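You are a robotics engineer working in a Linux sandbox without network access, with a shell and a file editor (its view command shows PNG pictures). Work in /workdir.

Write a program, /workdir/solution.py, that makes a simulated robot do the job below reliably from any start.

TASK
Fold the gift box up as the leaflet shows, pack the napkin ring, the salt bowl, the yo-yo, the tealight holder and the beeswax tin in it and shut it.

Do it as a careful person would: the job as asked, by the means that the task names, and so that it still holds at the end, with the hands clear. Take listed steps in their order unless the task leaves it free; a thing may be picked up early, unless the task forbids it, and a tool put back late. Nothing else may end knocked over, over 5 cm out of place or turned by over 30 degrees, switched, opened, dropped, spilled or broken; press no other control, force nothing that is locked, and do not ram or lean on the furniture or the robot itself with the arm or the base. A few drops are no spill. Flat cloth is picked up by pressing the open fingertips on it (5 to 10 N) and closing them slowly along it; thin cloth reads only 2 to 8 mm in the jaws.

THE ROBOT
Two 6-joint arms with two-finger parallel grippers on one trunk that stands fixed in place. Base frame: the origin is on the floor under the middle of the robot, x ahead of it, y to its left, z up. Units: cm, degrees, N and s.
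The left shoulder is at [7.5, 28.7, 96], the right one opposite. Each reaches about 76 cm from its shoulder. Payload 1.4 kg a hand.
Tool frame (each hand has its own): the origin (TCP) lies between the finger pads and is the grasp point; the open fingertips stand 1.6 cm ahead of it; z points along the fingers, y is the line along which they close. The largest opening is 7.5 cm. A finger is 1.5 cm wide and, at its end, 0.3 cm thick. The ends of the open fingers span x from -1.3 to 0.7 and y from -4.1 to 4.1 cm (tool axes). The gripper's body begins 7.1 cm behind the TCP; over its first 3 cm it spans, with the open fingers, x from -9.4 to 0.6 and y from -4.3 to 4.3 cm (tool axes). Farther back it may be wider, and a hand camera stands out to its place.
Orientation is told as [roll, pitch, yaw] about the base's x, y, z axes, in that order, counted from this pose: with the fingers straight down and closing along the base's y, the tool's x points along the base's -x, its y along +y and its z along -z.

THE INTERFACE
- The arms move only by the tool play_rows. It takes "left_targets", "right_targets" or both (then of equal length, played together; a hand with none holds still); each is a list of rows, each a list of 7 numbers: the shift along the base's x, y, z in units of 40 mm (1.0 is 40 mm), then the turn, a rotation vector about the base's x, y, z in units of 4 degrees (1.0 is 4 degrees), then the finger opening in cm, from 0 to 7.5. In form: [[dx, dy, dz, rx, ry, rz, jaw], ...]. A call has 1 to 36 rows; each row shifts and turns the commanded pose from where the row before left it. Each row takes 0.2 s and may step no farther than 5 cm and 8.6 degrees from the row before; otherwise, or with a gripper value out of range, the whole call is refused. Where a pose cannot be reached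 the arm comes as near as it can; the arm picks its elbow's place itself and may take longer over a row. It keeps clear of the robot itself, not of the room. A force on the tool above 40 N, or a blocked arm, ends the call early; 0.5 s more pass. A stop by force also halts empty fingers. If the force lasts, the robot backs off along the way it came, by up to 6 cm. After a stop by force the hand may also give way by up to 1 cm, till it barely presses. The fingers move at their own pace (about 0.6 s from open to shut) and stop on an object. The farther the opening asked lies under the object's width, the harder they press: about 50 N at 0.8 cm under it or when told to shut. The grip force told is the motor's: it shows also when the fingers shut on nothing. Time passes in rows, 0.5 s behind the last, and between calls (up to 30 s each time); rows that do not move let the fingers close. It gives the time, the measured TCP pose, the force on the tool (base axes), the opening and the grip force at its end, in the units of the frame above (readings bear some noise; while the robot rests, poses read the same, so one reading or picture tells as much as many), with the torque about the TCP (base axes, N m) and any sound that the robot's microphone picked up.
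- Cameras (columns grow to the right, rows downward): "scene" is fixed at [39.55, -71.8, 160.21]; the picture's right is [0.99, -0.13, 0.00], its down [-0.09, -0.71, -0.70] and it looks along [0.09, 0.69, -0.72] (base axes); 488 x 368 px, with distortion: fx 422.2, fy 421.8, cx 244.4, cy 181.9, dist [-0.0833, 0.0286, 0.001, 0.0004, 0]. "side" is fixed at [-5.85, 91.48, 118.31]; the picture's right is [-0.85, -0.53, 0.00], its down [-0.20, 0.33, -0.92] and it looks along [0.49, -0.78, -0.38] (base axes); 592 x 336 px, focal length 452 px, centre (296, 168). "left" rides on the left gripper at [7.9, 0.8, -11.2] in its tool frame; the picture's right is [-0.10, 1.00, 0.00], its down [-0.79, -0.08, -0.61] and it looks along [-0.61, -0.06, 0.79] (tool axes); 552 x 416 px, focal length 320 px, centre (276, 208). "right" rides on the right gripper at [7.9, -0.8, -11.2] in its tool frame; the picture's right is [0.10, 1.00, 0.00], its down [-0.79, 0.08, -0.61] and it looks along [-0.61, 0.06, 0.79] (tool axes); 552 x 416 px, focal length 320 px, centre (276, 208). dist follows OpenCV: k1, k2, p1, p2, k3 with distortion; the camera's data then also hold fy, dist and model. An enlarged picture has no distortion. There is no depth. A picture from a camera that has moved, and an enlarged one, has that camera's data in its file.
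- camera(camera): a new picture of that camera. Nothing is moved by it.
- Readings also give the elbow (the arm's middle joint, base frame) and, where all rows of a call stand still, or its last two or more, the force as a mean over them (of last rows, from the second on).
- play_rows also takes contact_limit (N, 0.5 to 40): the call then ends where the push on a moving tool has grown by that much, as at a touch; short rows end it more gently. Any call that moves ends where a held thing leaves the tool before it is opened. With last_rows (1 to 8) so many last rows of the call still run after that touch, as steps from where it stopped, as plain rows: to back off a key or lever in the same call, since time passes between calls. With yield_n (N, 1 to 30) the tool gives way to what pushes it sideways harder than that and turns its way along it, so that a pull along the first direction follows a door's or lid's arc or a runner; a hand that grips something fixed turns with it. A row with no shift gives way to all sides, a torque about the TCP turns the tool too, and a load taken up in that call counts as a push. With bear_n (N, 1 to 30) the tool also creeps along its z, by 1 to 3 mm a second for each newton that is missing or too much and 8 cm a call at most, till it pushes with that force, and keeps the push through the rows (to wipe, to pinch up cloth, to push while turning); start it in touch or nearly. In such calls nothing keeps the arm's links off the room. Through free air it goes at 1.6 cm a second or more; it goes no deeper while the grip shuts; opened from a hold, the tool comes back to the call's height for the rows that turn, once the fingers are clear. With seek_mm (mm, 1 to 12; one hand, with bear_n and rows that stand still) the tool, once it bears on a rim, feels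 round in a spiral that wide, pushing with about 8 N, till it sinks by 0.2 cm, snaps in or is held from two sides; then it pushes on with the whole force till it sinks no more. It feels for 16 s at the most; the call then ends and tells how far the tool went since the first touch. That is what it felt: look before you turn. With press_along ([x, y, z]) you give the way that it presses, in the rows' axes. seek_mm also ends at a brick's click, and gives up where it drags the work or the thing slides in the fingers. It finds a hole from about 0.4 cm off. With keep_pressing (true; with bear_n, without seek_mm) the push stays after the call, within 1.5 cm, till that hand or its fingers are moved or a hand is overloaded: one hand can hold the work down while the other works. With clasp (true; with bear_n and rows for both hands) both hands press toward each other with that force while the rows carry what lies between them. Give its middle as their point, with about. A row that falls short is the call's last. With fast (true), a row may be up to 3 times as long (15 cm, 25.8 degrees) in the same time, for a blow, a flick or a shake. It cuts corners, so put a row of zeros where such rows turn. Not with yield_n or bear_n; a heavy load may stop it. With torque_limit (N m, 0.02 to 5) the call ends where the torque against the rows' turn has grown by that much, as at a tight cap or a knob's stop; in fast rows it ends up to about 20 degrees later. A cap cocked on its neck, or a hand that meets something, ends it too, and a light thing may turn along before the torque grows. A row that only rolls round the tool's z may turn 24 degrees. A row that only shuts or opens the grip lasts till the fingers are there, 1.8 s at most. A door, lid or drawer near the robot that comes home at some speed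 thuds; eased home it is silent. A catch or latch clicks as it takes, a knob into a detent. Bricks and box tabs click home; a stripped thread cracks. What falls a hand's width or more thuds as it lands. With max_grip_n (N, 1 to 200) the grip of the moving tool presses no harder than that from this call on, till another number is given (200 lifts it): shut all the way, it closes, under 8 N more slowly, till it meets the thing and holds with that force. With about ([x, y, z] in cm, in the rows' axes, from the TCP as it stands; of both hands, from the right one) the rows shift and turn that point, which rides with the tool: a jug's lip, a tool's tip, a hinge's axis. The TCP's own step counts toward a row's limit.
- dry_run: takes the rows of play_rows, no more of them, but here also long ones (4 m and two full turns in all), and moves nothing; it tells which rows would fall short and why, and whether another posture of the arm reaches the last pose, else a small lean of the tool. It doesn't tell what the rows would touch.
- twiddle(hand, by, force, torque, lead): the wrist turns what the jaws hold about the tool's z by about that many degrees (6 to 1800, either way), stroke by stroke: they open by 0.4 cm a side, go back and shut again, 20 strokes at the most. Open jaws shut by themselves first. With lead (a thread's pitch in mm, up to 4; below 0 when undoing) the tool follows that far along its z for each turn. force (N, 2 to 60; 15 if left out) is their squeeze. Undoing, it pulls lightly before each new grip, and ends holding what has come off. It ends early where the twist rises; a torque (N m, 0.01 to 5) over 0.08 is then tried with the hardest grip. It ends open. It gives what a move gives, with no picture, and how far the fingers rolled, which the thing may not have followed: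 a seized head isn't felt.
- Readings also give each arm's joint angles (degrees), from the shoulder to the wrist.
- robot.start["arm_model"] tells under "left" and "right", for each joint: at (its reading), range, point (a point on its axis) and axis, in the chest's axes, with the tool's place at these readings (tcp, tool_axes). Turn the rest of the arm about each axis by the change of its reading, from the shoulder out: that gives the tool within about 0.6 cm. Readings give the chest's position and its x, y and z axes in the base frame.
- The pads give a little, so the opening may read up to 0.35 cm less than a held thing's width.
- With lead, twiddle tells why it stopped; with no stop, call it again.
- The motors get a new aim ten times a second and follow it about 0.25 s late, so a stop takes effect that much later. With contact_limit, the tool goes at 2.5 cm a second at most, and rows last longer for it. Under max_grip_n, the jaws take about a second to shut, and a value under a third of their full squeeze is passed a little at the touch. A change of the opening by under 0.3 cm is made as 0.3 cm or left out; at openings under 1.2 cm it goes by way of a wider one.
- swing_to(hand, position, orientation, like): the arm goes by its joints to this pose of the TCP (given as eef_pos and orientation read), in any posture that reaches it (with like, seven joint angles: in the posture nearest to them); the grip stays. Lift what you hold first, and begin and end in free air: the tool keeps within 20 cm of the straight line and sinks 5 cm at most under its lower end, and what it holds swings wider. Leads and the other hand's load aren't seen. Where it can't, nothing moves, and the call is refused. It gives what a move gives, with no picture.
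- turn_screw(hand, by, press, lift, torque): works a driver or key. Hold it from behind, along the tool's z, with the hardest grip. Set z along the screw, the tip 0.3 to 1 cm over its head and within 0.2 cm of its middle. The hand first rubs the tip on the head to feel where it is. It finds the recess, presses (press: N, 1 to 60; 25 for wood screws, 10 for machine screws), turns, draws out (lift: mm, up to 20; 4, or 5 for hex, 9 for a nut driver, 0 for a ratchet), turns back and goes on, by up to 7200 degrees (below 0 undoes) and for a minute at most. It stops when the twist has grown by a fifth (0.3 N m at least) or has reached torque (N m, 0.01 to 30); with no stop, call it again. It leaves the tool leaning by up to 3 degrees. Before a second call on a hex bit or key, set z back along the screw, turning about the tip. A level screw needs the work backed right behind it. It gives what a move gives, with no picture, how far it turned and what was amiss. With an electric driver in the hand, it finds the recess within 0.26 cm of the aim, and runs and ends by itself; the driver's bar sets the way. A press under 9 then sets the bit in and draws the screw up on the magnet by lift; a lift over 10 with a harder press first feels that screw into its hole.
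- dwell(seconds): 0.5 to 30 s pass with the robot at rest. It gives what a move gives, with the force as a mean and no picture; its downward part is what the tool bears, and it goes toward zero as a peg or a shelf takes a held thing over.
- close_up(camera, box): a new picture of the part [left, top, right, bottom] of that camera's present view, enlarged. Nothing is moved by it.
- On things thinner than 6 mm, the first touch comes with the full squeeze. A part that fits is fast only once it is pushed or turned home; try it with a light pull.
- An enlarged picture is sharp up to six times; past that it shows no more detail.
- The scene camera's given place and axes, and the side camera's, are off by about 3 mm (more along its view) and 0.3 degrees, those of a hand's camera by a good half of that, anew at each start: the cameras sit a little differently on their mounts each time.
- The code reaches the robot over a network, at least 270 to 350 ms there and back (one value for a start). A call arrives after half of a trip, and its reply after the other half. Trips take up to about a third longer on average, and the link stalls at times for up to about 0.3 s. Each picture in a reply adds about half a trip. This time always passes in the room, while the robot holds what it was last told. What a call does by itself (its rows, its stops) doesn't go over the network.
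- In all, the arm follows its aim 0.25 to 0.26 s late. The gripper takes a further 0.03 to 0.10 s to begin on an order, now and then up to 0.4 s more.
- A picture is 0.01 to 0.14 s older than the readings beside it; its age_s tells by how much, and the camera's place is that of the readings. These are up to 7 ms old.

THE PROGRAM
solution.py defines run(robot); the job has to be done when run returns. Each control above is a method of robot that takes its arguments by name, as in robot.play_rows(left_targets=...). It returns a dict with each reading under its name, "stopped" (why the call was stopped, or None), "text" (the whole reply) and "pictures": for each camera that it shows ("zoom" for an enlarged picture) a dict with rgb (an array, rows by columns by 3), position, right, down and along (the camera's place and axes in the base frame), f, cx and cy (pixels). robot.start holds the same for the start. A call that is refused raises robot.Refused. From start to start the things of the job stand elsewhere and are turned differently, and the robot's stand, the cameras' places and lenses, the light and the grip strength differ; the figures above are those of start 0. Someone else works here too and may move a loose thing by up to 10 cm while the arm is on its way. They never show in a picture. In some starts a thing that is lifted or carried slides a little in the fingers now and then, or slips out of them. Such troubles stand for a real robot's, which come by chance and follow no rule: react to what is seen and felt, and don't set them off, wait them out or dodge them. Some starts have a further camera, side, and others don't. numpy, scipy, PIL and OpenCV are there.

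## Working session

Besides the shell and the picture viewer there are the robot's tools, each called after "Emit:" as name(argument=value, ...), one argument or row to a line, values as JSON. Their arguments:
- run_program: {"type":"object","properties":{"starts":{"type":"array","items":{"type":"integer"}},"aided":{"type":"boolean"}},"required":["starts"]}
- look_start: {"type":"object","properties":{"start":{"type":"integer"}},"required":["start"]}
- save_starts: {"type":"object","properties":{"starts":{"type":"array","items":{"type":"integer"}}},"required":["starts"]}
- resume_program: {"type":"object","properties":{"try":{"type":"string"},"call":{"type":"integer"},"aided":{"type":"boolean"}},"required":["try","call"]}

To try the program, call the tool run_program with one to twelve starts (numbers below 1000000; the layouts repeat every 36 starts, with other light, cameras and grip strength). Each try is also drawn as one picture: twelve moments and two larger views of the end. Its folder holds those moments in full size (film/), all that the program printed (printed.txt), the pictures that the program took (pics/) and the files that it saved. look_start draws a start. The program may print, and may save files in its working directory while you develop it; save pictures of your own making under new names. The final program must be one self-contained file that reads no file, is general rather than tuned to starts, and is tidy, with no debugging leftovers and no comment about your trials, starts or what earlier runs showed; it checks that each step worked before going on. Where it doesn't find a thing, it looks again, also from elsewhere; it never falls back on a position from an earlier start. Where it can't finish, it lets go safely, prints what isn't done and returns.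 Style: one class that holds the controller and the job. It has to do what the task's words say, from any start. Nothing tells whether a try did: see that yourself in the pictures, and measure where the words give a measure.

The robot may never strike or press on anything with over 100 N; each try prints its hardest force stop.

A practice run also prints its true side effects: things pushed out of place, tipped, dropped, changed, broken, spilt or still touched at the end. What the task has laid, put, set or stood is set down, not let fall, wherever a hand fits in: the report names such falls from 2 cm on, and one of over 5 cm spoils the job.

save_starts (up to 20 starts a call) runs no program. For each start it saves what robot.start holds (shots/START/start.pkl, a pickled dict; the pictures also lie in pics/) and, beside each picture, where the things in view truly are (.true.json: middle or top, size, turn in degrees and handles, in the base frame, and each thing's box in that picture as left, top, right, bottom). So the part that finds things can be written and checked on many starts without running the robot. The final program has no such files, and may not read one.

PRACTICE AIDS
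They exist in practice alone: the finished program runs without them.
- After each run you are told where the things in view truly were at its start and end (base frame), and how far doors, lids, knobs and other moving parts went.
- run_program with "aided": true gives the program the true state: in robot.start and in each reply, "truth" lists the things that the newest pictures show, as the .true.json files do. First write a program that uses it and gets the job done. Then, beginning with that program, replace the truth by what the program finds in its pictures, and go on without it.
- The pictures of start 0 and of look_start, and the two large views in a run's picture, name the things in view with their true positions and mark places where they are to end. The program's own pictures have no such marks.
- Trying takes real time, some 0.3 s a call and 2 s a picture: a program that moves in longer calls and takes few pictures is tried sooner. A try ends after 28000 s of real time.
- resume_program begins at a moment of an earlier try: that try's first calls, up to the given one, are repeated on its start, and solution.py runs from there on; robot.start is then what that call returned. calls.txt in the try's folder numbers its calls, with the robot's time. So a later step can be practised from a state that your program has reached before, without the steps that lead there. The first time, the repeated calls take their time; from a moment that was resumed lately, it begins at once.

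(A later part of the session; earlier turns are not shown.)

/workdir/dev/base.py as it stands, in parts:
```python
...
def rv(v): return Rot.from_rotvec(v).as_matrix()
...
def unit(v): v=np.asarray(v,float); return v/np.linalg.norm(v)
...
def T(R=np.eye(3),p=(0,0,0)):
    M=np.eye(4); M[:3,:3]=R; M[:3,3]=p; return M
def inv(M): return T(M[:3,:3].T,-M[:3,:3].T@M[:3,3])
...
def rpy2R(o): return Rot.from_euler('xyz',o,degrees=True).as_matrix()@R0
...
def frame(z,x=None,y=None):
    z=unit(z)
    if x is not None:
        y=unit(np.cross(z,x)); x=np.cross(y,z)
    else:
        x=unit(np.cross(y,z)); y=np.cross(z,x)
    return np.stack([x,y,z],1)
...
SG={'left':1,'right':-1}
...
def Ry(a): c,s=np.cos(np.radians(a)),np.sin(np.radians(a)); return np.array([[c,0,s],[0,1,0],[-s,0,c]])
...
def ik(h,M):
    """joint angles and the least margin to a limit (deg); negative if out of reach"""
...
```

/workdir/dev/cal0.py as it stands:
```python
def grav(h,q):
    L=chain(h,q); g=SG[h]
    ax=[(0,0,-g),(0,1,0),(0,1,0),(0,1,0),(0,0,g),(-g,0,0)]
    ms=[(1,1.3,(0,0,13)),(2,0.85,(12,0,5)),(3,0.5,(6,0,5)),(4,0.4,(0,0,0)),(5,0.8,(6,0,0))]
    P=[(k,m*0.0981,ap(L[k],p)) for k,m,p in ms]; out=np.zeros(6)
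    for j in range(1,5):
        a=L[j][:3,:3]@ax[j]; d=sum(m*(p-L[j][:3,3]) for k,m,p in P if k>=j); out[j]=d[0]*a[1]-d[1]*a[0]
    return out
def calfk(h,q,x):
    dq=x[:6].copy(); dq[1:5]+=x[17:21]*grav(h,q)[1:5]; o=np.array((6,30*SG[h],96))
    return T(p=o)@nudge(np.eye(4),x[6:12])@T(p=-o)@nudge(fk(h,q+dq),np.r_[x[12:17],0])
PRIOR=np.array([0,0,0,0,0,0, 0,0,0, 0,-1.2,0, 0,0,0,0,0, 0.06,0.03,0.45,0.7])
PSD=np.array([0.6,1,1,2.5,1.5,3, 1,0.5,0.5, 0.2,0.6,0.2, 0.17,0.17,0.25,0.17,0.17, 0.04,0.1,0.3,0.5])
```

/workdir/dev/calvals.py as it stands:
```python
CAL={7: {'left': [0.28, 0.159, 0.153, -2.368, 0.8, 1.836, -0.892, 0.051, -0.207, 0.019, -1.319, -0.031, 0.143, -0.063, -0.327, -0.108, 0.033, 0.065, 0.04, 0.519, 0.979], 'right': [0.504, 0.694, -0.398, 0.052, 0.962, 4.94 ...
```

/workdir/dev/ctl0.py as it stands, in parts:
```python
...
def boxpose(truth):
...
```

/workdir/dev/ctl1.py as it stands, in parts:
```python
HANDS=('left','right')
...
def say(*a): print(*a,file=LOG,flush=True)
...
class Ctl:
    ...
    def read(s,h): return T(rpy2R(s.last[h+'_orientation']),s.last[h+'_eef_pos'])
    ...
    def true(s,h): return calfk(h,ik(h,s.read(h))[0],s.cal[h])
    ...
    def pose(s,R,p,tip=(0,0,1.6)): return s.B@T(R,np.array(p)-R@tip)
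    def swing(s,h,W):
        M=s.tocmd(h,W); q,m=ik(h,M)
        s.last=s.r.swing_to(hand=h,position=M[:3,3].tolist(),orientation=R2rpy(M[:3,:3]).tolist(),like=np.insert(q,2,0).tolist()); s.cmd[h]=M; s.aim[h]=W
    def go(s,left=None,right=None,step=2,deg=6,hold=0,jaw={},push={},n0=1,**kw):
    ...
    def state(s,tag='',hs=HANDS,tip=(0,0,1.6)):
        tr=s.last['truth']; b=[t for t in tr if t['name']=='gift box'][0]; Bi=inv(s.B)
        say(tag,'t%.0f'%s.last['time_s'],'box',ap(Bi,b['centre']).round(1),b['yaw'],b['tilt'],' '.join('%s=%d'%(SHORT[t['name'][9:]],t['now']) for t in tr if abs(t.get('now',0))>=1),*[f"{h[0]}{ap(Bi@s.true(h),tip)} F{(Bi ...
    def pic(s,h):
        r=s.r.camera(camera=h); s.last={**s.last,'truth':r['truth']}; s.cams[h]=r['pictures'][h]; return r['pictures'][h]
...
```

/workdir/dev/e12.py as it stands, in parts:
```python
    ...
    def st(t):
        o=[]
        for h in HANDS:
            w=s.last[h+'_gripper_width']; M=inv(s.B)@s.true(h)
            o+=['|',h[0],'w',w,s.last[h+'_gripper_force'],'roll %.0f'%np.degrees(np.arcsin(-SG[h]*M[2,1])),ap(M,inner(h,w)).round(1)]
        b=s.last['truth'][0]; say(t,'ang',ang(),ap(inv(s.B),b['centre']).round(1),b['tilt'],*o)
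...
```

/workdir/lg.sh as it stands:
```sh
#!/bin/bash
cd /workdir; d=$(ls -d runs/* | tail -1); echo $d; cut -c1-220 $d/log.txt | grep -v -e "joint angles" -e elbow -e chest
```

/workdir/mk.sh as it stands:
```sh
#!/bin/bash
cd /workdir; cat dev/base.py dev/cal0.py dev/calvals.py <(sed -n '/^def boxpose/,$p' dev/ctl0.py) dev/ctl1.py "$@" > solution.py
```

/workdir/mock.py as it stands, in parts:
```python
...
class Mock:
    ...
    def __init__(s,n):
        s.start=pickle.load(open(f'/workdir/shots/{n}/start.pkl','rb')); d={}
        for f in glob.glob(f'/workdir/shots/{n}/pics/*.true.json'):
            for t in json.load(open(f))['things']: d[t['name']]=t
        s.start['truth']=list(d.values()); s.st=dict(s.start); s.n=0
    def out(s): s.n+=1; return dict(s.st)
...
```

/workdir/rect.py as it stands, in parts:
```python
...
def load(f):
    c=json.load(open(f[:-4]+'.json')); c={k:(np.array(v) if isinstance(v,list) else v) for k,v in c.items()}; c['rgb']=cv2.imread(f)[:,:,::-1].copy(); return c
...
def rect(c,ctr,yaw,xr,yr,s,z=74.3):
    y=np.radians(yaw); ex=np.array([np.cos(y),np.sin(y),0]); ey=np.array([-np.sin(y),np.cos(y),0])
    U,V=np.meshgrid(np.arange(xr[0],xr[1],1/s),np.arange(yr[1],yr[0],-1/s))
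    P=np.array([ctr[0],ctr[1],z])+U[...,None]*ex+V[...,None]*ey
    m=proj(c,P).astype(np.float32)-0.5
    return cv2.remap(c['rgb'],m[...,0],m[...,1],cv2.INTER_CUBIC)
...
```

```bash
cd /workdir && ./lg.sh
```

```text
runs/024_start7
down ang 0.0 [-0.   0.   0.1] 0 | l w 7.48 0.0 roll -2 [-7.8  8.6  0.4] | r w 7.48 0.1 roll -2 [-8.1 -7.9  0.3]
closed ang 0.0 [-0.   0.   0.1] 0 | l w 6.67 4.7 roll -2 [-7.9  8.6  0.4] | r w 7.48 0.0 roll -2 [-8.1 -7.9  0.3]
rolled ang 0.0 [-0.1  0.   0.1] 0 | l w 4.05 0.1 roll 3 [-8.1  8.6  0.4] | r w 7.48 0.0 roll -2 [-8.1 -7.8  0.3]
closed ang 0.5 [-0.2  0.1  0.1] 0 | l w 1.73 1.0 roll 2 [-8.6  8.4  0.4] | r w 5.86 6.6 roll -1 [-8.4 -8.   0.3]
open ang 0.2 [-0.2  0.1  0.1] 0 | l w 7.42 0.1 roll 3 [-8.3  8.6  0.4] | r w 5.83 5.6 roll -1 [-8.5 -8.   0.3]
roll ang 0.2 [-0.3 -0.   0.1] 0 | l w 7.42 0.1 roll 3 [-8.3  8.6  0.4] | r w 2.51 0.5 roll 4 [-8.9 -7.9  0.4]
roll ang 0.2 [-0.3 -0.   0.1] 0 | l w 7.42 0.1 roll 3 [-8.3  8.5  0.4] | r w 0.0 22.3 roll 8 [-9.2 -8.   0.4]
roll ang 0.2 [-0.3 -0.   0.1] 0 | l w 7.42 0.1 roll 3 [-8.3  8.5  0.4] | r w 0.0 21.9 roll 12 [-9.2 -7.9  0.3]
roll ang 0.2 [-0.3 -0.   0.1] 0 | l w 7.42 0.1 roll 3 [-8.3  8.5  0.4] | r w 0.0 21.5 roll 17 [-9.1 -7.9  0.4]
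roll ang 0.2 [-0.3 -0.   0.1] 0 | l w 7.42 0.0 roll 3 [-8.3  8.5  0.4] | r w 0.0 22.4 roll 23 [-9.1 -8.   0.4]
roll ang 0.2 [-0.3 -0.   0.1] 0 | l w 7.42 0.0 roll 3 [-8.3  8.5  0.4] | r w 0.0 21.9 roll 28 [-9.  -8.   0.4]
LIMIT right [ 33.93  80.02  35.94  88.37  60.52 -84.92] -0.3725867349311329
```

```bash
cd /workdir && cat rect.py; python3 - <<'E'
import cv2
for i in range(3): print(cv2.imread(f'/workdir/pics/grid{i}.png').shape)
E
```

```text
import cv2, numpy as np, json
def load(f):
    c=json.load(open(f[:-4]+'.json')); c={k:(np.array(v) if isinstance(v,list) else v) for k,v in c.items()}; c['rgb']=cv2.imread(f)[:,:,::-1].copy(); return c
def proj(c,P):
    d=P-c['position']; z=d@c['along']; x=(d@c['right'])/z; y=(d@c['down'])/z
    if 'dist' in c:
        k1,k2,p1,p2,k3=c['dist']; r=x*x+y*y; g=1+k1*r+k2*r*r+k3*r**3
        x,y=x*g+2*p1*x*y+p2*(r+2*x*x),y*g+p1*(r+2*y*y)+2*p2*x*y
    return np.stack([c['cx']+c['f']*x,c['cy']+c.get('fy',c['f'])*y],-1)
def rect(c,ctr,yaw,xr,yr,s,z=74.3):
    y=np.radians(yaw); ex=np.array([np.cos(y),np.sin(y),0]); ey=np.array([-np.sin(y),np.cos(y),0])
    U,V=np.meshgrid(np.arange(xr[0],xr[1],1/s),np.arange(yr[1],yr[0],-1/s))
    P=np.array([ctr[0],ctr[1],z])+U[...,None]*ex+V[...,None]*ey
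    m=proj(c,P).astype(np.float32)-0.5
    return cv2.remap(c['rgb'],m[...,0],m[...,1],cv2.INTER_CUBIC)
if __name__=='__main__':
    out=[]
    for k,(a,b) in zip((1,2,3),((-22,0),(-2,20),(18,40))):
        c=load(f'runs/005_start0/pics/00{k}_zoom.png')
        im=rect(c,(45.5,22),-27,(-17,17),(a,b),25)[:,:,::-1].copy()
        for x in range(-16,17,2):
            cv2.line(im,((x+17)*25,0),((x+17)*25,8),(0,255,255)); cv2.putText(im,str(x),((x+17)*25-8,20),0,0.35,(0,255,255))
        for y in range(a,b,2):
            cv2.line(im,(0,(b-y)*25),(8,(b-y)*25),(0,255,255)); cv2.putText(im,str(y),(10,(b-y)*25+4),0,0.35,(0,255,255))
        out.append(im)
    cv2.imwrite('pics/m.png',np.vstack(out[::-1]))
(1104, 1952, 3)
(1104, 1952, 3)
(1104, 1952, 3)
```

View /workdir/pics/grid0.png

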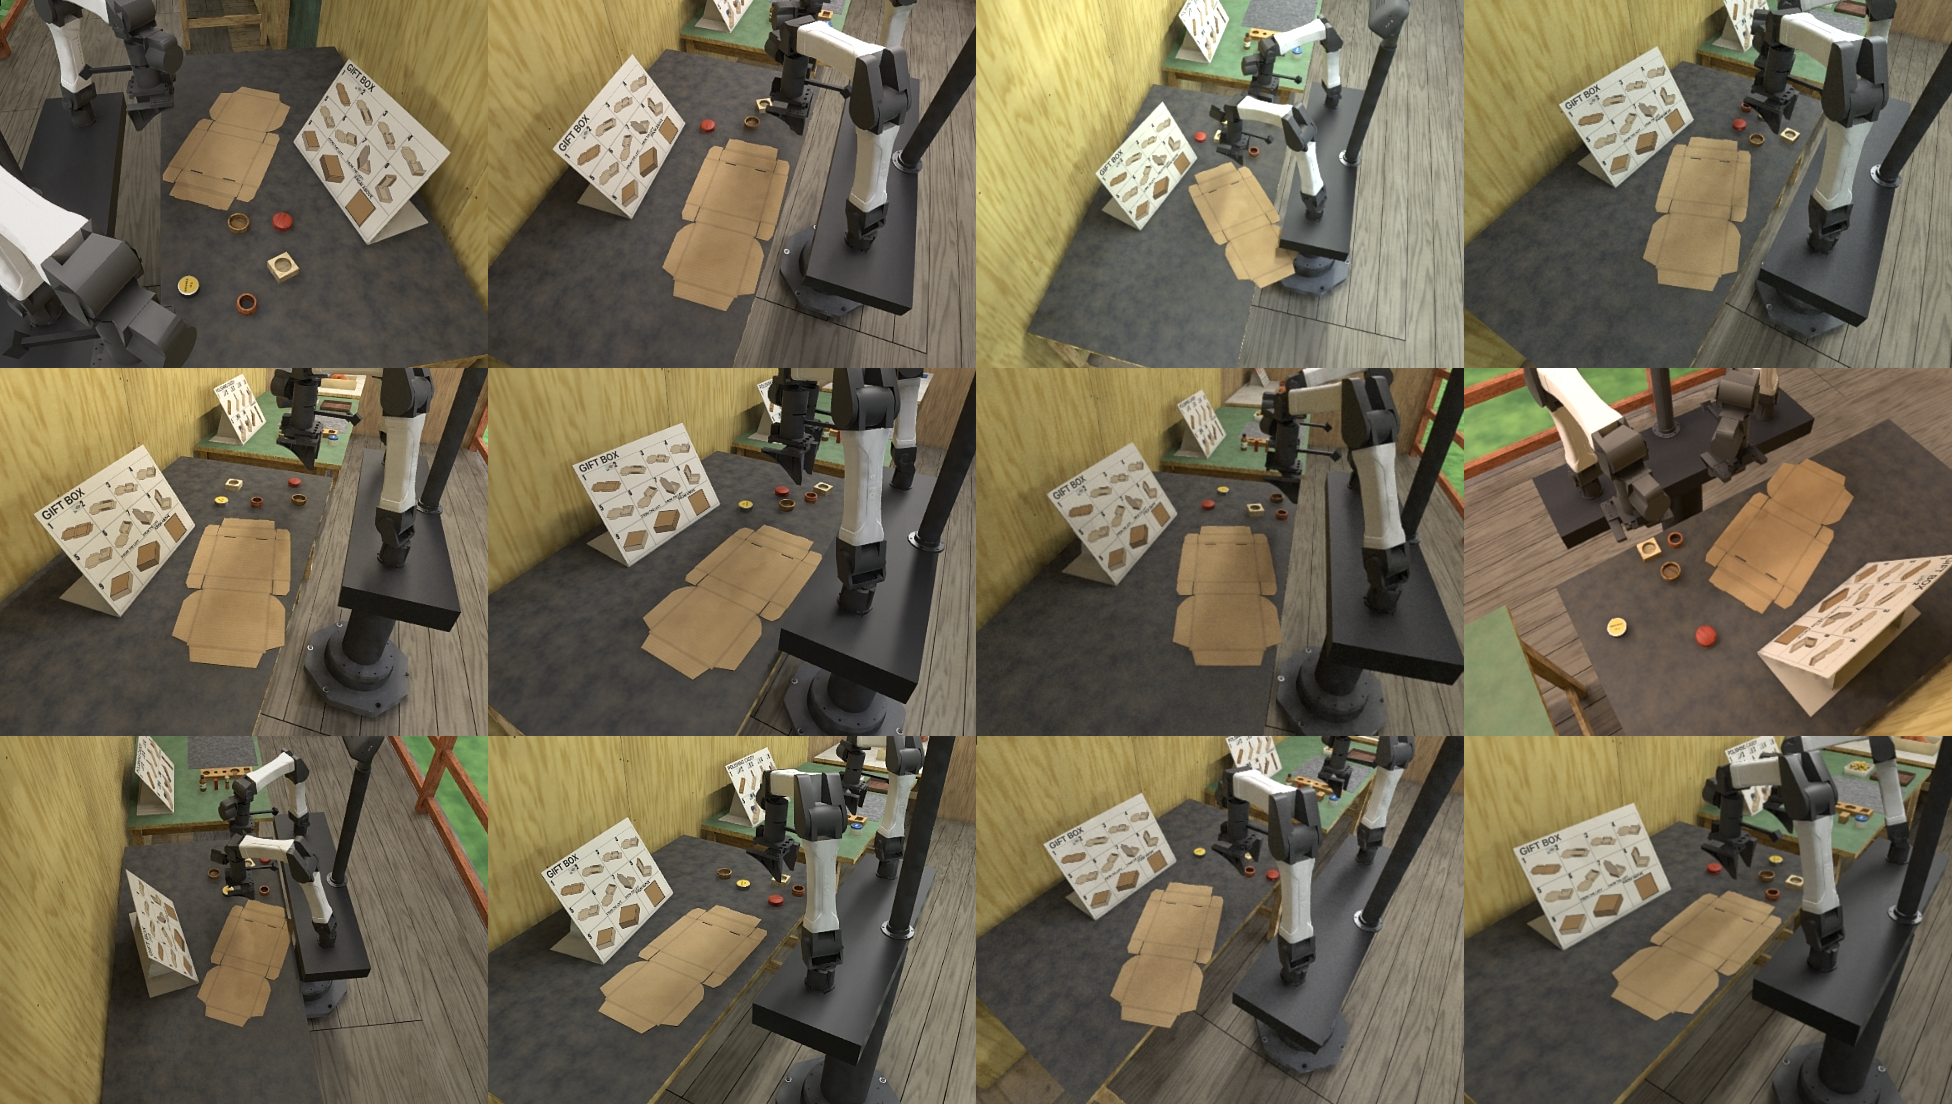

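```bash
cd /workdir && cat > dev/a7.py <<'E'
import sys; sys.path.insert(0,'/workdir')
from rect import *
import glob
tiles=[]
for n in range(36):
    cs=[load(f'shots/{n}/pics/000_{k}.png') for k in ('scene','side')]
    c=max(cs,key=lambda c:c['position'][0]+0.3*c['position'][2])
    s=2.4; im=rect(c,(0,0),0,(0,90),(-55,75),s,74)[:,:,::-1].copy()
    for x in (20,40,60): cv2.line(im,(int(x*s),0),(int(x*s),999),(255,255,0),1)
    cv2.line(im,(0,int(75*s)),(999,int(75*s)),(255,255,0),1); cv2.putText(im,str(n),(3,16),0,0.6,(0,0,255),2); tiles.append(im)
cv2.imwrite('pics/m.png',np.vstack([np.hstack(tiles[i:i+9]) for i in range(0,36,9)]))
E
python3 dev/a7.py
```

```text
(no output)
```

View /workdir/pics/m.png

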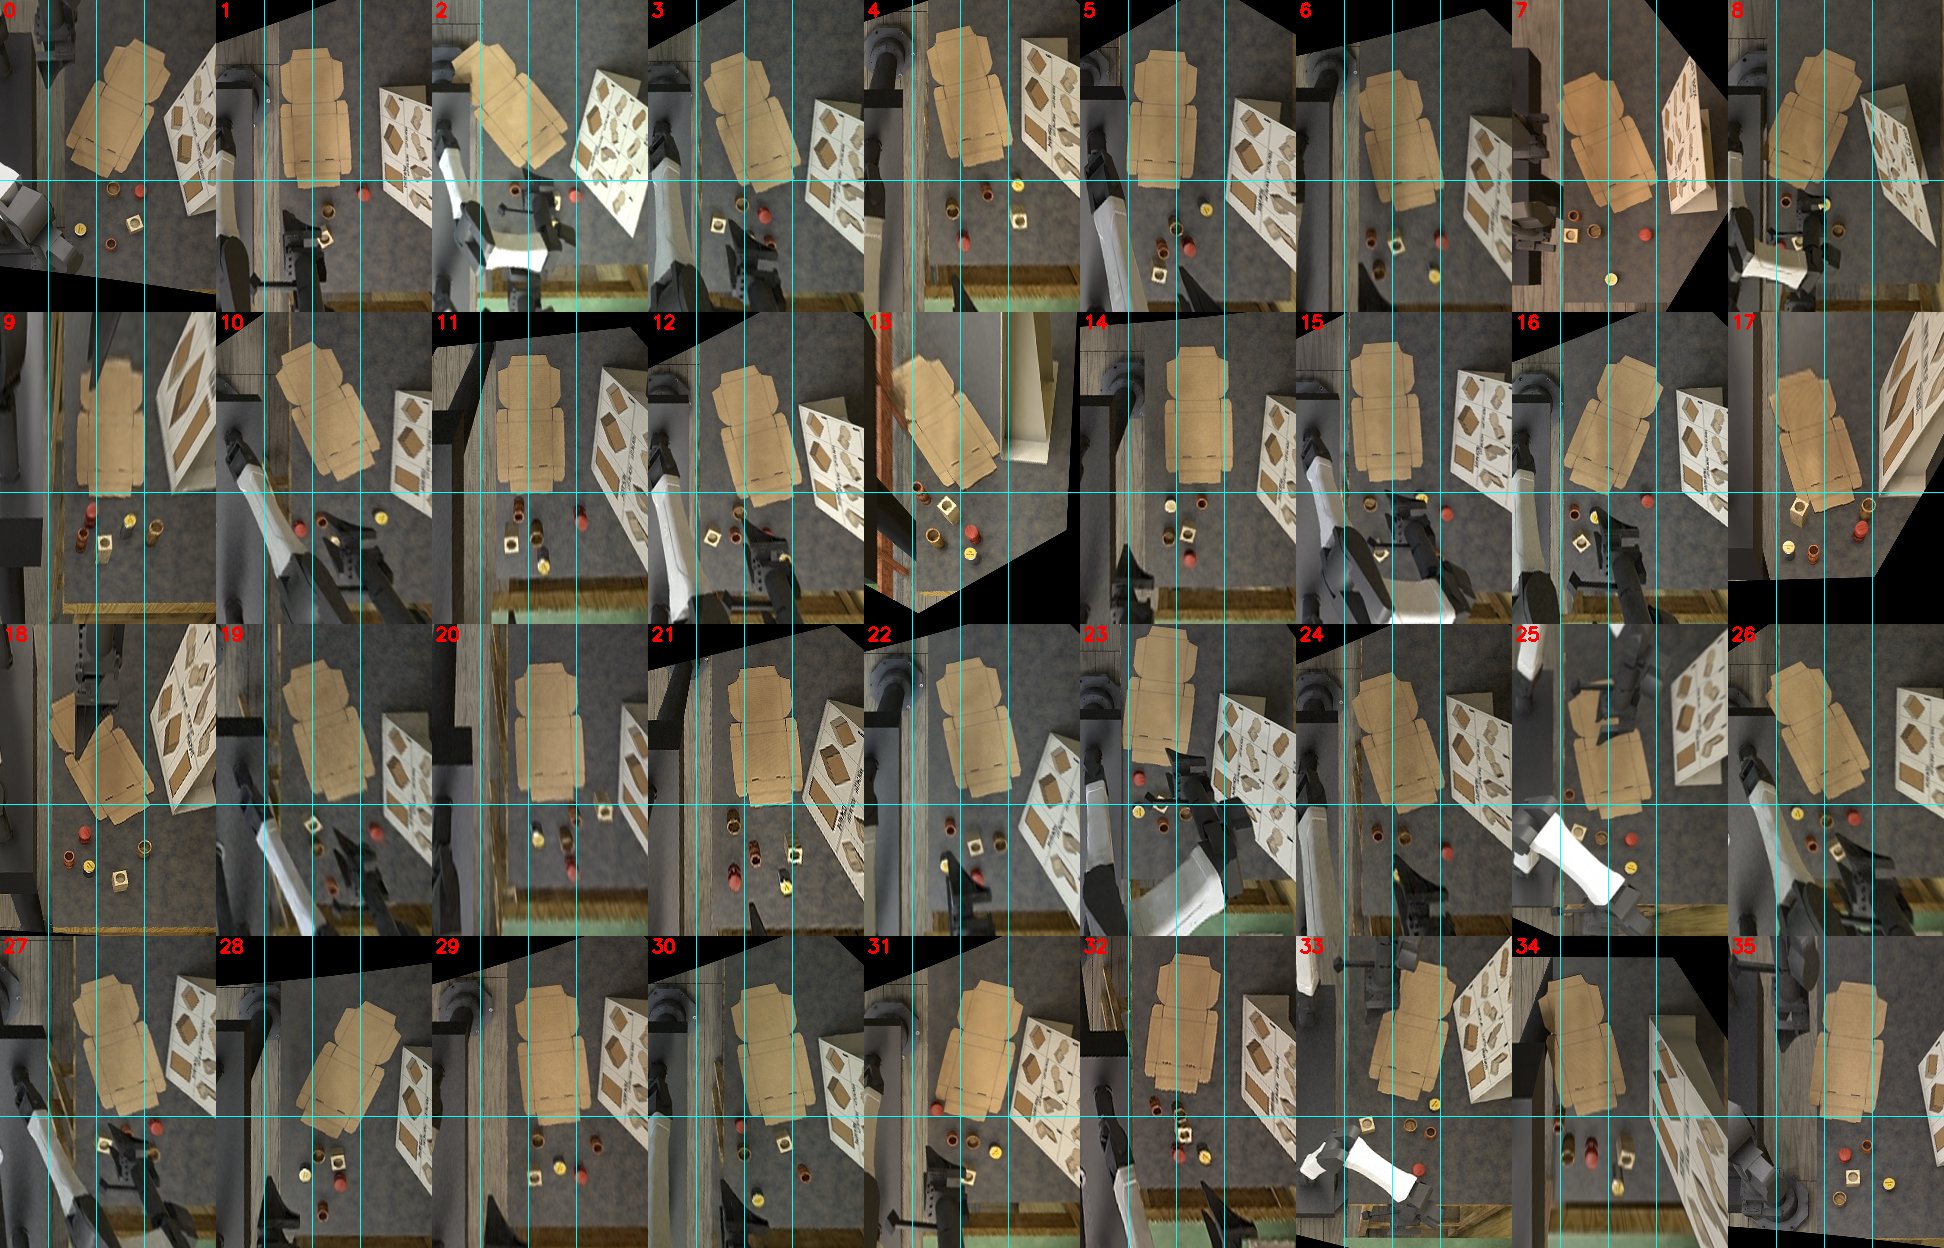

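```bash
cd /workdir
cat > dev/e13.py <<'E'
def drag(s,G,N=6,mu=0.5):
    R={h:frame((0,-g*0.3,-1),x=(-1,0,0)) for h,g in SG.items()}; at={'left':(0,18),'right':(0,-8)}
    for h in HANDS: s.swing(h,s.pose(R[h],(*at[h],8)))
    both=lambda z: {h:s.pose(R[h],(*at[h],z)) for h in HANDS}
    s.go(**both(1.5),jaw={h:1.5 for h in HANDS}); s.go(**both(0),step=0.5); s.go(**both(0.3),push={h:(0,0,-N) for h in HANDS}); s.state('down')
    for k in range(2):
        D=G@inv(boxpose(s.last['truth']))
        W={h:D@s.aim[h] for h in HANDS}
        s.go(**s.aim,push={h:s.B[:3,:3].T@unit(W[h][:3,3]-s.aim[h][:3,3])*N*mu+(0,0,-N) for h in HANDS})
        s.go(**W,step=0.8,deg=2); s.B=boxpose(s.last['truth']); s.state('dragged'); say(s.B[:3,3])
        if np.linalg.norm(s.B[:3,3]-G[:3,3])<1: break
    s.go(**{h:s.true(h) for h in HANDS},push={h:(0,0,0) for h in HANDS}); s.go(**both(8)); s.B=boxpose(s.last['truth']); say(s.B[:3,3])
def run(robot):
    s=Ctl(robot,CAL[7])
    drag(s,T(p=(32,9,74)))
    h='right'; R=frame((0,0.47,-1),x=(0,-1,0))
    Rl=frame((0,-0.4,-1),x=(-1,0,0))
    def ang(): return [t['now'] for t in s.last['truth'] if t['name']=='gift box left side'][0]
    tip=s.tip[h]=(0,0.75,1.55)
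    P=lambda lean,x,z: s.pose(Ry(-lean)@R,(x,0,z),tip)
    s.go(left=s.pose(Rl,(5,3,5)),right=P(25,-16,5),jaw={'left':7.5}); s.pic('right')
    Rl=frame((0,0,-1),x=(-1,0,0))
    s.go(left=s.pose(Rl,(5,1,1.5)),right=P(25,-15.5,-1)); s.go(left=s.pose(Rl,(5,1,0)),step=0.5);s.go(left=s.pose(Rl,(5,1,0.3)),push={'left':(0,0,-14)}); s.state('ready')
    s.go(right=P(25,-14,-1),step=0.5)
    arc=lambda a,r=3.8: P(30,-9.15-r*np.cos(np.radians(a))-0.2,r*np.sin(np.radians(a))-0.2)
    a0=-5
    for a in (10,20,45,70,90,105,120,140):
        s.go(right=[arc(b) for b in np.linspace(a0,a,5)],step=0.7,hold=3); s.state('bend %d'%a,(h,),tip); say('        ',s.last['right_mean force'],ang())
        a0=max(a-75,-10)
        s.go(right=[arc(b) for b in np.linspace(a,a0,3)],step=0.7,hold=2); s.state('   free',(h,),tip)
    s.last=robot.dwell(seconds=30); s.state('later')
E
./mk.sh dev/e13.py && python3 mock.py 7
```

```text
    for h in HANDS: s.swing(h,s.pose(R[h],(*at[h],8)))
                    ~~~~~~~^^^^^^^^^^^^^^^^^^^^^^^^^^^
  File "/workdir/solution.py", line 115, in swing
    s.last=s.r.swing_to(hand=h,position=M[:3,3].tolist(),orientation=R2rpy(M[:3,:3]).tolist(),like=np.insert(q,2,0).tolist()); s.cmd[h]=M; s.aim[h]=W
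           ~~~~~~~~~~~~^^^^^^^^^^^^^^^^^^^^^^^^^^^^^^^^^^^^^^^^^^^^^^^^^^^^^^^^^^^^^^^^^^^^^^^^^^^^^^^^^^^^^^^^^^^^^^^^^^^^^^
  File "/workdir/mock.py", line 14, in swing_to
    if m<0: raise s.Refused(f'swing {hand} {q} {m}')
            ^^^^^^^^^^^^^^^^^^^^^^^^^^^^^^^^^^^^^^^^
Mock.Refused: swing right [30.37 77.83 13.76 85.76 71.31  2.92] -24.744686556315003
```

```bash
cd /workdir && sed -i 's/R={h:frame((0,-g\*0.3,-1),x=(-1,0,0)) for h,g in SG.items()}; at={.left.:(0,18),.right.:(0,-8)}/R={"left":frame((0,-0.2,-1),x=(-1,1,0)),"right":frame((0.3,0.2,-1),x=(-1,-1,0))}; at={"left":(3,18),"right":(-4,-8)}/' dev/e13.py && ./mk.sh dev/e13.py && python3 mock.py 7
```

```text
ready t0 box [-0.   0.   0.1] 23.0 0  l[ 4.55  2.67 -3.99] F[-0.4 -0.5  0.3] r[-14.8    0.02  -0.72] F[-0.3 -0.2  0. ]
bend 10 t0 box [-0.   0.   0.1] 23.0 0  r[-13.09   0.     0.46] F[-0.3 -0.2  0. ]
Traceback (most recent call last):
  File "/workdir/mock.py", line 25, in <module>
    try: runpy.run_path('/workdir/solution.py')['run'](m); print('mock ok',m.n,'calls')
         ~~~~~~~~~~~~~~~~~~~~~~~~~~~~~~~~~~~~~~~~~~~~~^^^
  File "/workdir/solution.py", line 176, in run
    s.go(right=[arc(b) for b in np.linspace(a0,a,5)],step=0.7,hold=3); s.state('bend %d'%a,(h,),tip); say('        ',s.last['right_mean force'],ang())
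                                                                                                                     ~~~~~~^^^^^^^^^^^^^^^^^^^^
KeyError: 'right_mean force'
```

```bash
cd /workdir && sed -i "s/s.st=dict(s.start); s.n=0/s.st=dict(s.start); s.n=0; s.st.update({h+'_mean force':[0,0,0] for h in SG})/" mock.py && python3 mock.py 7
```

```text
mock ok 34 calls
```

Emit:
run_program(
  starts=[7],
  aided=true,
)

```text
start 7: the program ran to its end; ended at 109 s after 34 calls; force stops 0; side effects: gift box is still touched; picture: runs/025_start7/film.png
truly, at the start (base frame, cm): gift box middle [42.7, 7.7, 74.1], turned 23.0 degrees; napkin ring middle [27.1, -15.5, 75.2], turned 51.0 degrees; gift box inside top [42.7, 7.9, 74.3], turned 23.0 degrees; salt bowl middle [35.4, -21.7, 75.2], turned -157.0 degrees; yo-yo middle [56.1, -23.1, 75.2], turned 11.0 degrees; tealight holder middle [25.9, -23.5, 75.2], turned -94.0 degrees; beeswax tin middle [42.2, -41.3, 75.0], turned 75.0 degrees; gift box left side middle [32.1, 3.1, 74.1], turned to 0.0 degrees (shut 90.0, open 0.0); gift box left front ear middle [37.0, -8.1, 74.1], turned to -0.0 degrees (shut 90.0, open 0.0); gift box left back ear middle [27.3, 14.2, 74.1], turned to 0.0 degrees (shut 90.0, open 0.0); gift box front wall middle [47.6, -3.4, 74.1], turned to -0.0 degrees (shut 90.0, open 0.0); gift box back wall middle [37.9, 18.8, 74.1], turned to -0.0 degrees (shut 90.0, open 0.0); gift box wall top middle [48.7, -6.0, 74.1], turned to -0.0 degrees (shut 90.0, open 0.0); gift box inner wall middle [49.8, -8.5, 74.1], turned to 0.0 degrees (shut 90.0, open 0.0); gift box left lid wing middle [23.5, 25.6, 74.1], turned to 0.0 degrees (shut 90.0, open 0.0); gift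 box right side middle [53.4, 12.3, 74.1], turned to 0.0 degrees (shut 90.0, open 0.0)
truly, at the end (base frame, cm): gift box middle [37.8, 9.6, 74.1], turned 15.0 degrees; napkin ring middle [27.1, -15.5, 75.2], turned 51.0 degrees; gift box inside top [37.8, 9.8, 74.3], turned 15.0 degrees; salt bowl middle [35.4, -21.7, 75.2], turned -157.0 degrees; yo-yo middle [56.1, -23.1, 75.2], turned 11.0 degrees; tealight holder middle [25.9, -23.5, 75.2], turned -94.0 degrees; beeswax tin middle [42.2, -41.3, 75.0], turned 75.0 degrees; gift box right side middle [49.1, 12.6, 74.2], turned to 0.0 degrees (shut 90.0, open 0.0); gift box left front ear middle [29.7, -5.1, 74.2], turned to 0.2 degrees (shut 90.0, open 0.0); gift box left side middle [26.6, 6.7, 74.1], turned to -0.0 degrees (shut 90.0, open 0.0); gift box front wall middle [40.9, -2.1, 74.1], turned to 0.0 degrees (shut 90.0, open 0.0); gift box wall top middle [41.6, -4.8, 74.1], turned to 0.0 degrees (shut 90.0, open 0.0); gift box back wall middle [34.8, 21.4, 74.1], turned to 0.0 degrees (shut 90.0, open 0.0); gift box inner wall middle [42.3, -7.5, 74.2], turned to 0.0 degrees (shut 90.0, open 0.0); gift box right front ear middle [52.2, 0.7, 74.2], turned to 0.0 degrees (shut 90.0, open 0.0); gift box right back ear middle [46.0, 24.2, 74.2], turned to 0.0 degrees (shut 90.0, open 0.0)
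truly, parts that move: gift box left side turns from 90 (shut) to 0 (open) degrees: 0 at the start, 0 to 0 on the way, -0 at the end; gift box left front ear turns from 90 (shut) to 0 (open) degrees: -0 at the start, -0 to 0.2 on the way, 0.2 at the end; gift box left back ear turns from 90 (shut) to 0 (open) degrees: 0 at the start, 0 to 0 on the way, 0 at the end; gift box front wall turns from 90 (shut) to 0 (open) degrees: -0 at the start, -0 to -0 on the way, 0 at the end; gift box back wall turns from 90 (shut) to 0 (open) degrees: -0 at the start, -0 to -0 on the way, 0 at the end; gift box wall top turns from 90 (shut) to 0 (open) degrees: -0 at the start, -0 to -0 on the way, 0 at the end; gift box inner wall turns from 90 (shut) to 0 (open) degrees: 0 at the start, 0 to 0 on the way, 0 at the end; gift box left lid wing turns from 90 (shut) to 0 (open) degrees: 0 at the start, 0 to 0.1 on the way, 0.1 at the end
```

```bash
cd /workdir && ./lg.sh
```

```text
runs/025_start7
down t7 box [-0.   0.   0.2] 23.0 0  l[ 3.15 18.04  0.59] F[-2.1  0.8  7.6] r[-3.85 -7.96  0.47] F[-1.8 -0.7  6.9]
dragged t13 box [ 0.  -0.   0.1] 14.0 0  l[ 2.8  18.58  0.63] F[ 1.2 -1.2  8.7] r[-9.18 -4.76  0.6 ] F[ 4.7 -0.9  6.8]
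[36.68  8.4  74.  ]
dragged t15 box [ 0.  -0.   0.1] 13.0 0  l[ 3.02 18.54  0.62] F[ 1.4 -2.9  7.6] r[-9.3  -4.64  0.62] F[ 3.8 -1.4  5. ]
[36.5   8.51 74.  ]
[36.86  8.36 74.  ]
ready t27 box [1.2 1.1 0.1] 15.0 0  l[5.32 0.7  0.41] F[-0.4  2.5 14.8] r[-9.14 -3.38  0.94] F[-3.9 -2.3 10.3]
bend 10 t31 box [1.2 1.1 0.1] 15.0 0  r[-8.43 -4.25  0.71] F[-1.4 -0.8  2.9]
         [-0.93, -1.14, 2.2] -0.0
   free t33 box [1.2 1.1 0.1] 15.0 0  r[-8.37 -4.18  0.55] F[-10.   -5.4  18.4]
bend 20 t35 box [1.2 1.1 0.1] 15.0 0  r[-8.31 -4.33  0.76] F[-0.7  1.2 -1.8]
         [-0.41, -0.2, -1.02] -0.0
   free t38 box [1.2 1.1 0.1] 15.0 0  r[-8.26 -4.21  0.59] F[-10.1  -5.1  17.6]
bend 45 t41 box [1.2 1.1 0.1] 15.0 0  r[-7.54 -4.78  1.85] F[-0.2  0.8 -1.7]
         [-0.45, 0.29, -1.03] -0.0
   free t44 box [1.2 1.1 0.1] 15.0 0  r[-8.   -4.16  0.55] F[-7.  -4.2 15.1]
bend 70 t47 box [1.2 1.1 0.1] 15.0 0  r[-6.24 -4.82  2.58] F[-0.  -0.1 -0.9]
         [-0.54, -0.26, -0.44] 0.0
   free t50 box [1.2 1.1 0.1] 15.0 0  r[-7.96 -4.66  0.56] F[-7.3 -5.1 15. ]
bend 90 t54 box [1.2 1.1 0.1] 15.0 0  r[-4.66 -4.7   3.41] F[0.8 0.2 1. ]
         [-0.98, -0.81, 0.4] 0.0
   free t57 box [1.2 1.1 0.1] 15.0 0  r[-8.09 -4.68  0.68] F[ 0.4 -0.6  0.5]
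bend 105 t61 box [1.2 1.1 0.1] 15.0 0  r[-3.69 -4.68  3.23] F[-0.9 -0.7  0. ]
         [-1.05, -0.94, 0.38] 0.0
   free t64 box [1.2 1.1 0.1] 15.0 0  r[-7.78 -4.62  1.63] F[ 0.7 -0.5  0.7]
bend 120 t68 box [1.2 1.1 0.1] 15.0 0  r[-2.66 -4.67  3.02] F[-0.3  0.5  0.7]
         [-0.71, -0.3, 0.34] 0.0
   free t71 box [1.2 1.1 0.1] 15.0 0  r[-7.32 -4.73  1.94] F[ 1.6  0.  -0.1]
bend 140 t75 box [1.2 1.1 0.1] 15.0 0  r[-2.31 -4.35  2.33] F[-6.2 -3.5  4.6]
         [-5.72, -5.08, 4.46] 0.0
   free t78 box [1.2 1.  0.1] 15.0 0  r[-6.14 -4.83  2.69] F[-0.  -0.8 -0.1]
later t109 box [1.2 1.  0.1] 15.0 0  l[5.42 0.62 0.35] F[-0.9  2.2 14.4] r[-5.54 -4.62  3.03] F[ 0.7 -0.8 -0.2]
```

```bash
cd /workdir
cat > dev/e10.py <<'E'
def run(robot):
    s=Ctl(robot,CAL[7]); L=[]; rng=np.random.default_rng(1); s.B=T(p=(38,0,74))
    R={h:frame((0,-g*0.47,-1),x=(0,g,0)) for h,g in SG.items()}
    for h in HANDS: s.swing(h,s.pose(R[h],(0,15*SG[h],10)))
    for step in (0.3,0.7,2):
      for i in range(25):
        pre=dict(s.cmd)
        s.go(**{h:s.pose(rv(rng.normal(0,0.03,3))@R[h],np.array((0,15*SG[h],10))+rng.uniform(-2.5,2.5,3)) for h in HANDS},step=step,deg=step*3)
        L.append(dict(st={k:v for k,v in s.last.items() if k not in('pictures','truth')},cmd=dict(s.cmd),pre=pre,step=step))
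        if i%5==0:
            r=robot.dwell(seconds=1); L[-1]['later']={k:v for k,v in r.items() if k not in('pictures','truth')}
    pickle.dump(L,open('log.pkl','wb'))
    s.go(**{h:s.pose(R[h],(0,15*SG[h],3)) for h in HANDS})
    r=robot.dry_run(left_targets=[[-0.25,0,0,0,0,0,7.5]]*30); say(r['text'][:600])
    r=robot.dry_run(left_targets=[[0,-0.25,0,0,0,0,7.5]]*30); say(r['text'][:600])
E
./mk.sh dev/e10.py 
cat > dev/a6.py <<'E'
exec(open('/workdir/dev/base.py').read())
import glob
Q=lambda h,st: ik(h,T(rpy2R(st[h+'_orientation']),st[h+'_eef_pos']))[0]
for d in sorted(glob.glob('/workdir/runs/*'))[-2:]:
  L=pickle.load(open(d+'/log.pkl','rb'))
  for h in SG:
   for step in (0.3,0.7,2):
    E=[e for e in L if e['step']==step]
    D=np.array([ik(h,e['cmd'][h])[0]-Q(h,e['st']) for e in E]); S=np.array([ik(h,e['cmd'][h])[0]-ik(h,e['pre'][h])[0] for e in E])
    o=[]
    for j in range(6):
        ok=abs(S[:,j])>1.2; A=np.c_[np.sign(S[ok,j]),np.ones(ok.sum())]; x=np.linalg.lstsq(A,D[ok,j],rcond=None)[0]; o.append((*x,(D[ok,j]-A@x).std()))
    o=np.array(o).T; print(d[-7:],h[0],step,'delta',o[0],'bias',o[1],'res',o[2],'later',np.abs([Q(h,e['later'])-Q(h,e['st']) for e in E if 'later' in e]).mean(0))
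E
```

```text
(no output)
```

Emit:
run_program(
  starts=[7,1],
  aided=true,
)

```text
start 7: the program ran to its end; ended at 211 s after 95 calls; force stops 0; side effects: none; picture: runs/026_start7/film.png
truly, at the start (base frame, cm): gift box middle [42.7, 7.7, 74.1], turned 23.0 degrees; napkin ring middle [27.1, -15.5, 75.2], turned 51.0 degrees; gift box inside top [42.7, 7.9, 74.3], turned 23.0 degrees; salt bowl middle [35.4, -21.7, 75.2], turned -157.0 degrees; yo-yo middle [56.1, -23.1, 75.2], turned 11.0 degrees; tealight holder middle [25.9, -23.5, 75.2], turned -94.0 degrees; beeswax tin middle [42.2, -41.3, 75.0], turned 75.0 degrees; gift box left side middle [32.1, 3.1, 74.1], turned to 0.0 degrees (shut 90.0, open 0.0); gift box left front ear middle [37.0, -8.1, 74.1], turned to -0.0 degrees (shut 90.0, open 0.0); gift box left back ear middle [27.3, 14.2, 74.1], turned to 0.0 degrees (shut 90.0, open 0.0); gift box front wall middle [47.6, -3.4, 74.1], turned to -0.0 degrees (shut 90.0, open 0.0); gift box back wall middle [37.9, 18.8, 74.1], turned to -0.0 degrees (shut 90.0, open 0.0); gift box wall top middle [48.7, -6.0, 74.1], turned to -0.0 degrees (shut 90.0, open 0.0); gift box inner wall middle [49.8, -8.5, 74.1], turned to 0.0 degrees (shut 90.0, open 0.0); gift box left lid wing middle [23.5, 25.6, 74.1], turned to 0.0 degrees (shut 90.0, open 0.0); gift box right side middle [53.4, 12.3, 74.1], turned to 0.0 degrees (shut 90.0, open 0.0)
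truly, at the end (base frame, cm): gift box middle [42.7, 7.7, 74.1], turned 23.0 degrees; napkin ring middle [27.1, -15.5, 75.2], turned 51.0 degrees; gift box inside top [42.7, 7.9, 74.3], turned 23.0 degrees; salt bowl middle [35.4, -21.7, 75.2], turned -157.0 degrees; yo-yo middle [56.1, -23.1, 75.2], turned 11.0 degrees; tealight holder middle [25.9, -23.5, 75.2], turned -94.0 degrees; beeswax tin middle [42.2, -41.3, 75.0], turned 75.0 degrees; gift box back wall middle [37.9, 18.8, 74.1], turned to -0.0 degrees (shut 90.0, open 0.0); gift box left front ear middle [37.0, -8.1, 74.1], turned to -0.0 degrees (shut 90.0, open 0.0); gift box left back ear middle [27.3, 14.2, 74.1], turned to 0.0 degrees (shut 90.0, open 0.0); gift box right back ear middle [48.6, 23.4, 74.1], turned to 0.0 degrees (shut 90.0, open 0.0); gift box inner wall middle [49.8, -8.5, 74.1], turned to 0.0 degrees (shut 90.0, open 0.0); gift box left side middle [32.1, 3.1, 74.1], turned to 0.0 degrees (shut 90.0, open 0.0); gift box wall top middle [48.7, -6.0, 74.1], turned to -0.0 degrees (shut 90.0, open 0.0); gift box right side middle [53.4, 12.3, 74.1], turned to 0.0 degrees (shut 90.0, open 0.0); gift box front wall middle [47.6, -3.4, 74.1], turned to -0.0 degrees (shut 90.0, open 0.0)
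truly, parts that move: gift box left side turns from 90 (shut) to 0 (open) degrees: 0 at the start, 0 to 0 on the way, 0 at the end; gift box left front ear turns from 90 (shut) to 0 (open) degrees: -0 at the start, -0 to -0 on the way, -0 at the end; gift box left back ear turns from 90 (shut) to 0 (open) degrees: 0 at the start, 0 to 0 on the way, 0 at the end; gift box front wall turns from 90 (shut) to 0 (open) degrees: -0 at the start, -0 to -0 on the way, -0 at the end; gift box back wall turns from 90 (shut) to 0 (open) degrees: -0 at the start, -0 to -0 on the way, -0 at the end; gift box wall top turns from 90 (shut) to 0 (open) degrees: -0 at the start, -0 to -0 on the way, -0 at the end; gift box inner wall turns from 90 (shut) to 0 (open) degrees: 0 at the start, 0 to 0 on the way, 0 at the end; gift box left lid wing turns from 90 (shut) to 0 (open) degrees: 0 at the start, 0 to 0 on the way, 0 at the end

start 1: the program ran to its end; ended at 212 s after 95 calls; force stops 0; side effects: none; picture: runs/026_start1/film.png
truly, at the start (base frame, cm): gift box middle [41.5, 17.9, 74.1], turned 3.0 degrees; napkin ring middle [30.8, -15.1, 75.2], turned -86.0 degrees; gift box inside top [41.5, 18.0, 74.3], turned 3.0 degrees; salt bowl middle [46.0, -10.5, 75.2], turned 121.0 degrees; yo-yo middle [60.6, -4.0, 75.2], turned -72.0 degrees; tealight holder middle [44.5, -21.2, 75.2], turned -61.0 degrees; beeswax tin middle [33.2, -22.7, 75.0], turned 74.0 degrees; gift box left front ear middle [30.7, 4.9, 74.1], turned to -0.0 degrees (shut 90.0, open 0.0); gift box left side middle [29.9, 17.2, 74.1], turned to 0.0 degrees (shut 90.0, open 0.0); gift box front wall middle [42.3, 5.7, 74.1], turned to -0.0 degrees (shut 90.0, open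 0.0); gift box wall top middle [42.4, 3.0, 74.1], turned to -0.0 degrees (shut 90.0, open 0.0); gift box inner wall middle [42.6, 0.2, 74.1], turned to 0.0 degrees (shut 90.0, open 0.0); gift box left back ear middle [29.2, 29.2, 74.1], turned to 0.0 degrees (shut 90.0, open 0.0); gift box back wall middle [40.8, 30.0, 74.1], turned to -0.0 degrees (shut 90.0, open 0.0); gift box right front ear middle [53.9, 6.3, 74.1], turned to -0.0 degrees (shut 90.0, open 0.0); gift box right side middle [53.1, 18.6, 74.1], turned to 0.0 degrees (shut 90.0, open 0.0)
truly, at the end (base frame, cm): gift box middle [41.5, 17.9, 74.1], turned 3.0 degrees; napkin ring middle [30.8, -15.1, 75.2], turned -86.0 degrees; gift box inside top [41.5, 18.0, 74.3], turned 3.0 degrees; salt bowl middle [46.0, -10.5, 75.2], turned 121.0 degrees; yo-yo middle [60.6, -4.0, 75.2], turned -72.0 degrees; tealight holder middle [44.5, -21.2, 75.2], turned -61.0 degrees; beeswax tin middle [33.2, -22.7, 75.0], turned 74.0 degrees; gift box left side middle [29.9, 17.2, 74.1], turned to 0.0 degrees (shut 90.0, open 0.0); gift box front wall middle [42.3, 5.7, 74.1], turned to -0.0 degrees (shut 90.0, open 0.0); gift box wall top middle [42.4, 3.0, 74.1], turned to -0.0 degrees (shut 90.0, open 0.0); gift box left front ear middle [30.7, 4.9, 74.1], turned to -0.0 degrees (shut 90.0, open 0.0); gift box back wall middle [40.8, 30.0, 74.1], turned to -0.0 degrees (shut 90.0, open 0.0); gift box right side middle [53.1, 18.6, 74.1], turned to 0.0 degrees (shut 90.0, open 0.0); gift box inner wall middle [42.6, 0.2, 74.1], turned to 0.0 degrees (shut 90.0, open 0.0); gift box left back ear middle [29.2, 29.2, 74.1], turned to 0.0 degrees (shut 90.0, open 0.0); gift box right front ear middle [53.9, 6.3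, 74.1], turned to -0.0 degrees (shut 90.0, open 0.0)
truly, parts that move: gift box left front ear turns from 90 (shut) to 0 (open) degrees: -0 at the start, -0 to -0 on the way, -0 at the end; gift box left side turns from 90 (shut) to 0 (open) degrees: 0 at the start, 0 to 0 on the way, 0 at the end; gift box front wall turns from 90 (shut) to 0 (open) degrees: -0 at the start, -0 to -0 on the way, -0 at the end; gift box wall top turns from 90 (shut) to 0 (open) degrees: -0 at the start, -0 to -0 on the way, -0 at the end; gift box inner wall turns from 90 (shut) to 0 (open) degrees: 0 at the start, 0 to 0 on the way, 0 at the end; gift box left back ear turns from 90 (shut) to 0 (open) degrees: 0 at the start, 0 to 0 on the way, 0 at the end; gift box back wall turns from 90 (shut) to 0 (open) degrees: -0 at the start, -0 to -0 on the way, -0 at the end; gift box right front ear turns from 90 (shut) to 0 (open) degrees: -0 at the start, -0 to -0 on the way, -0 at the end
```

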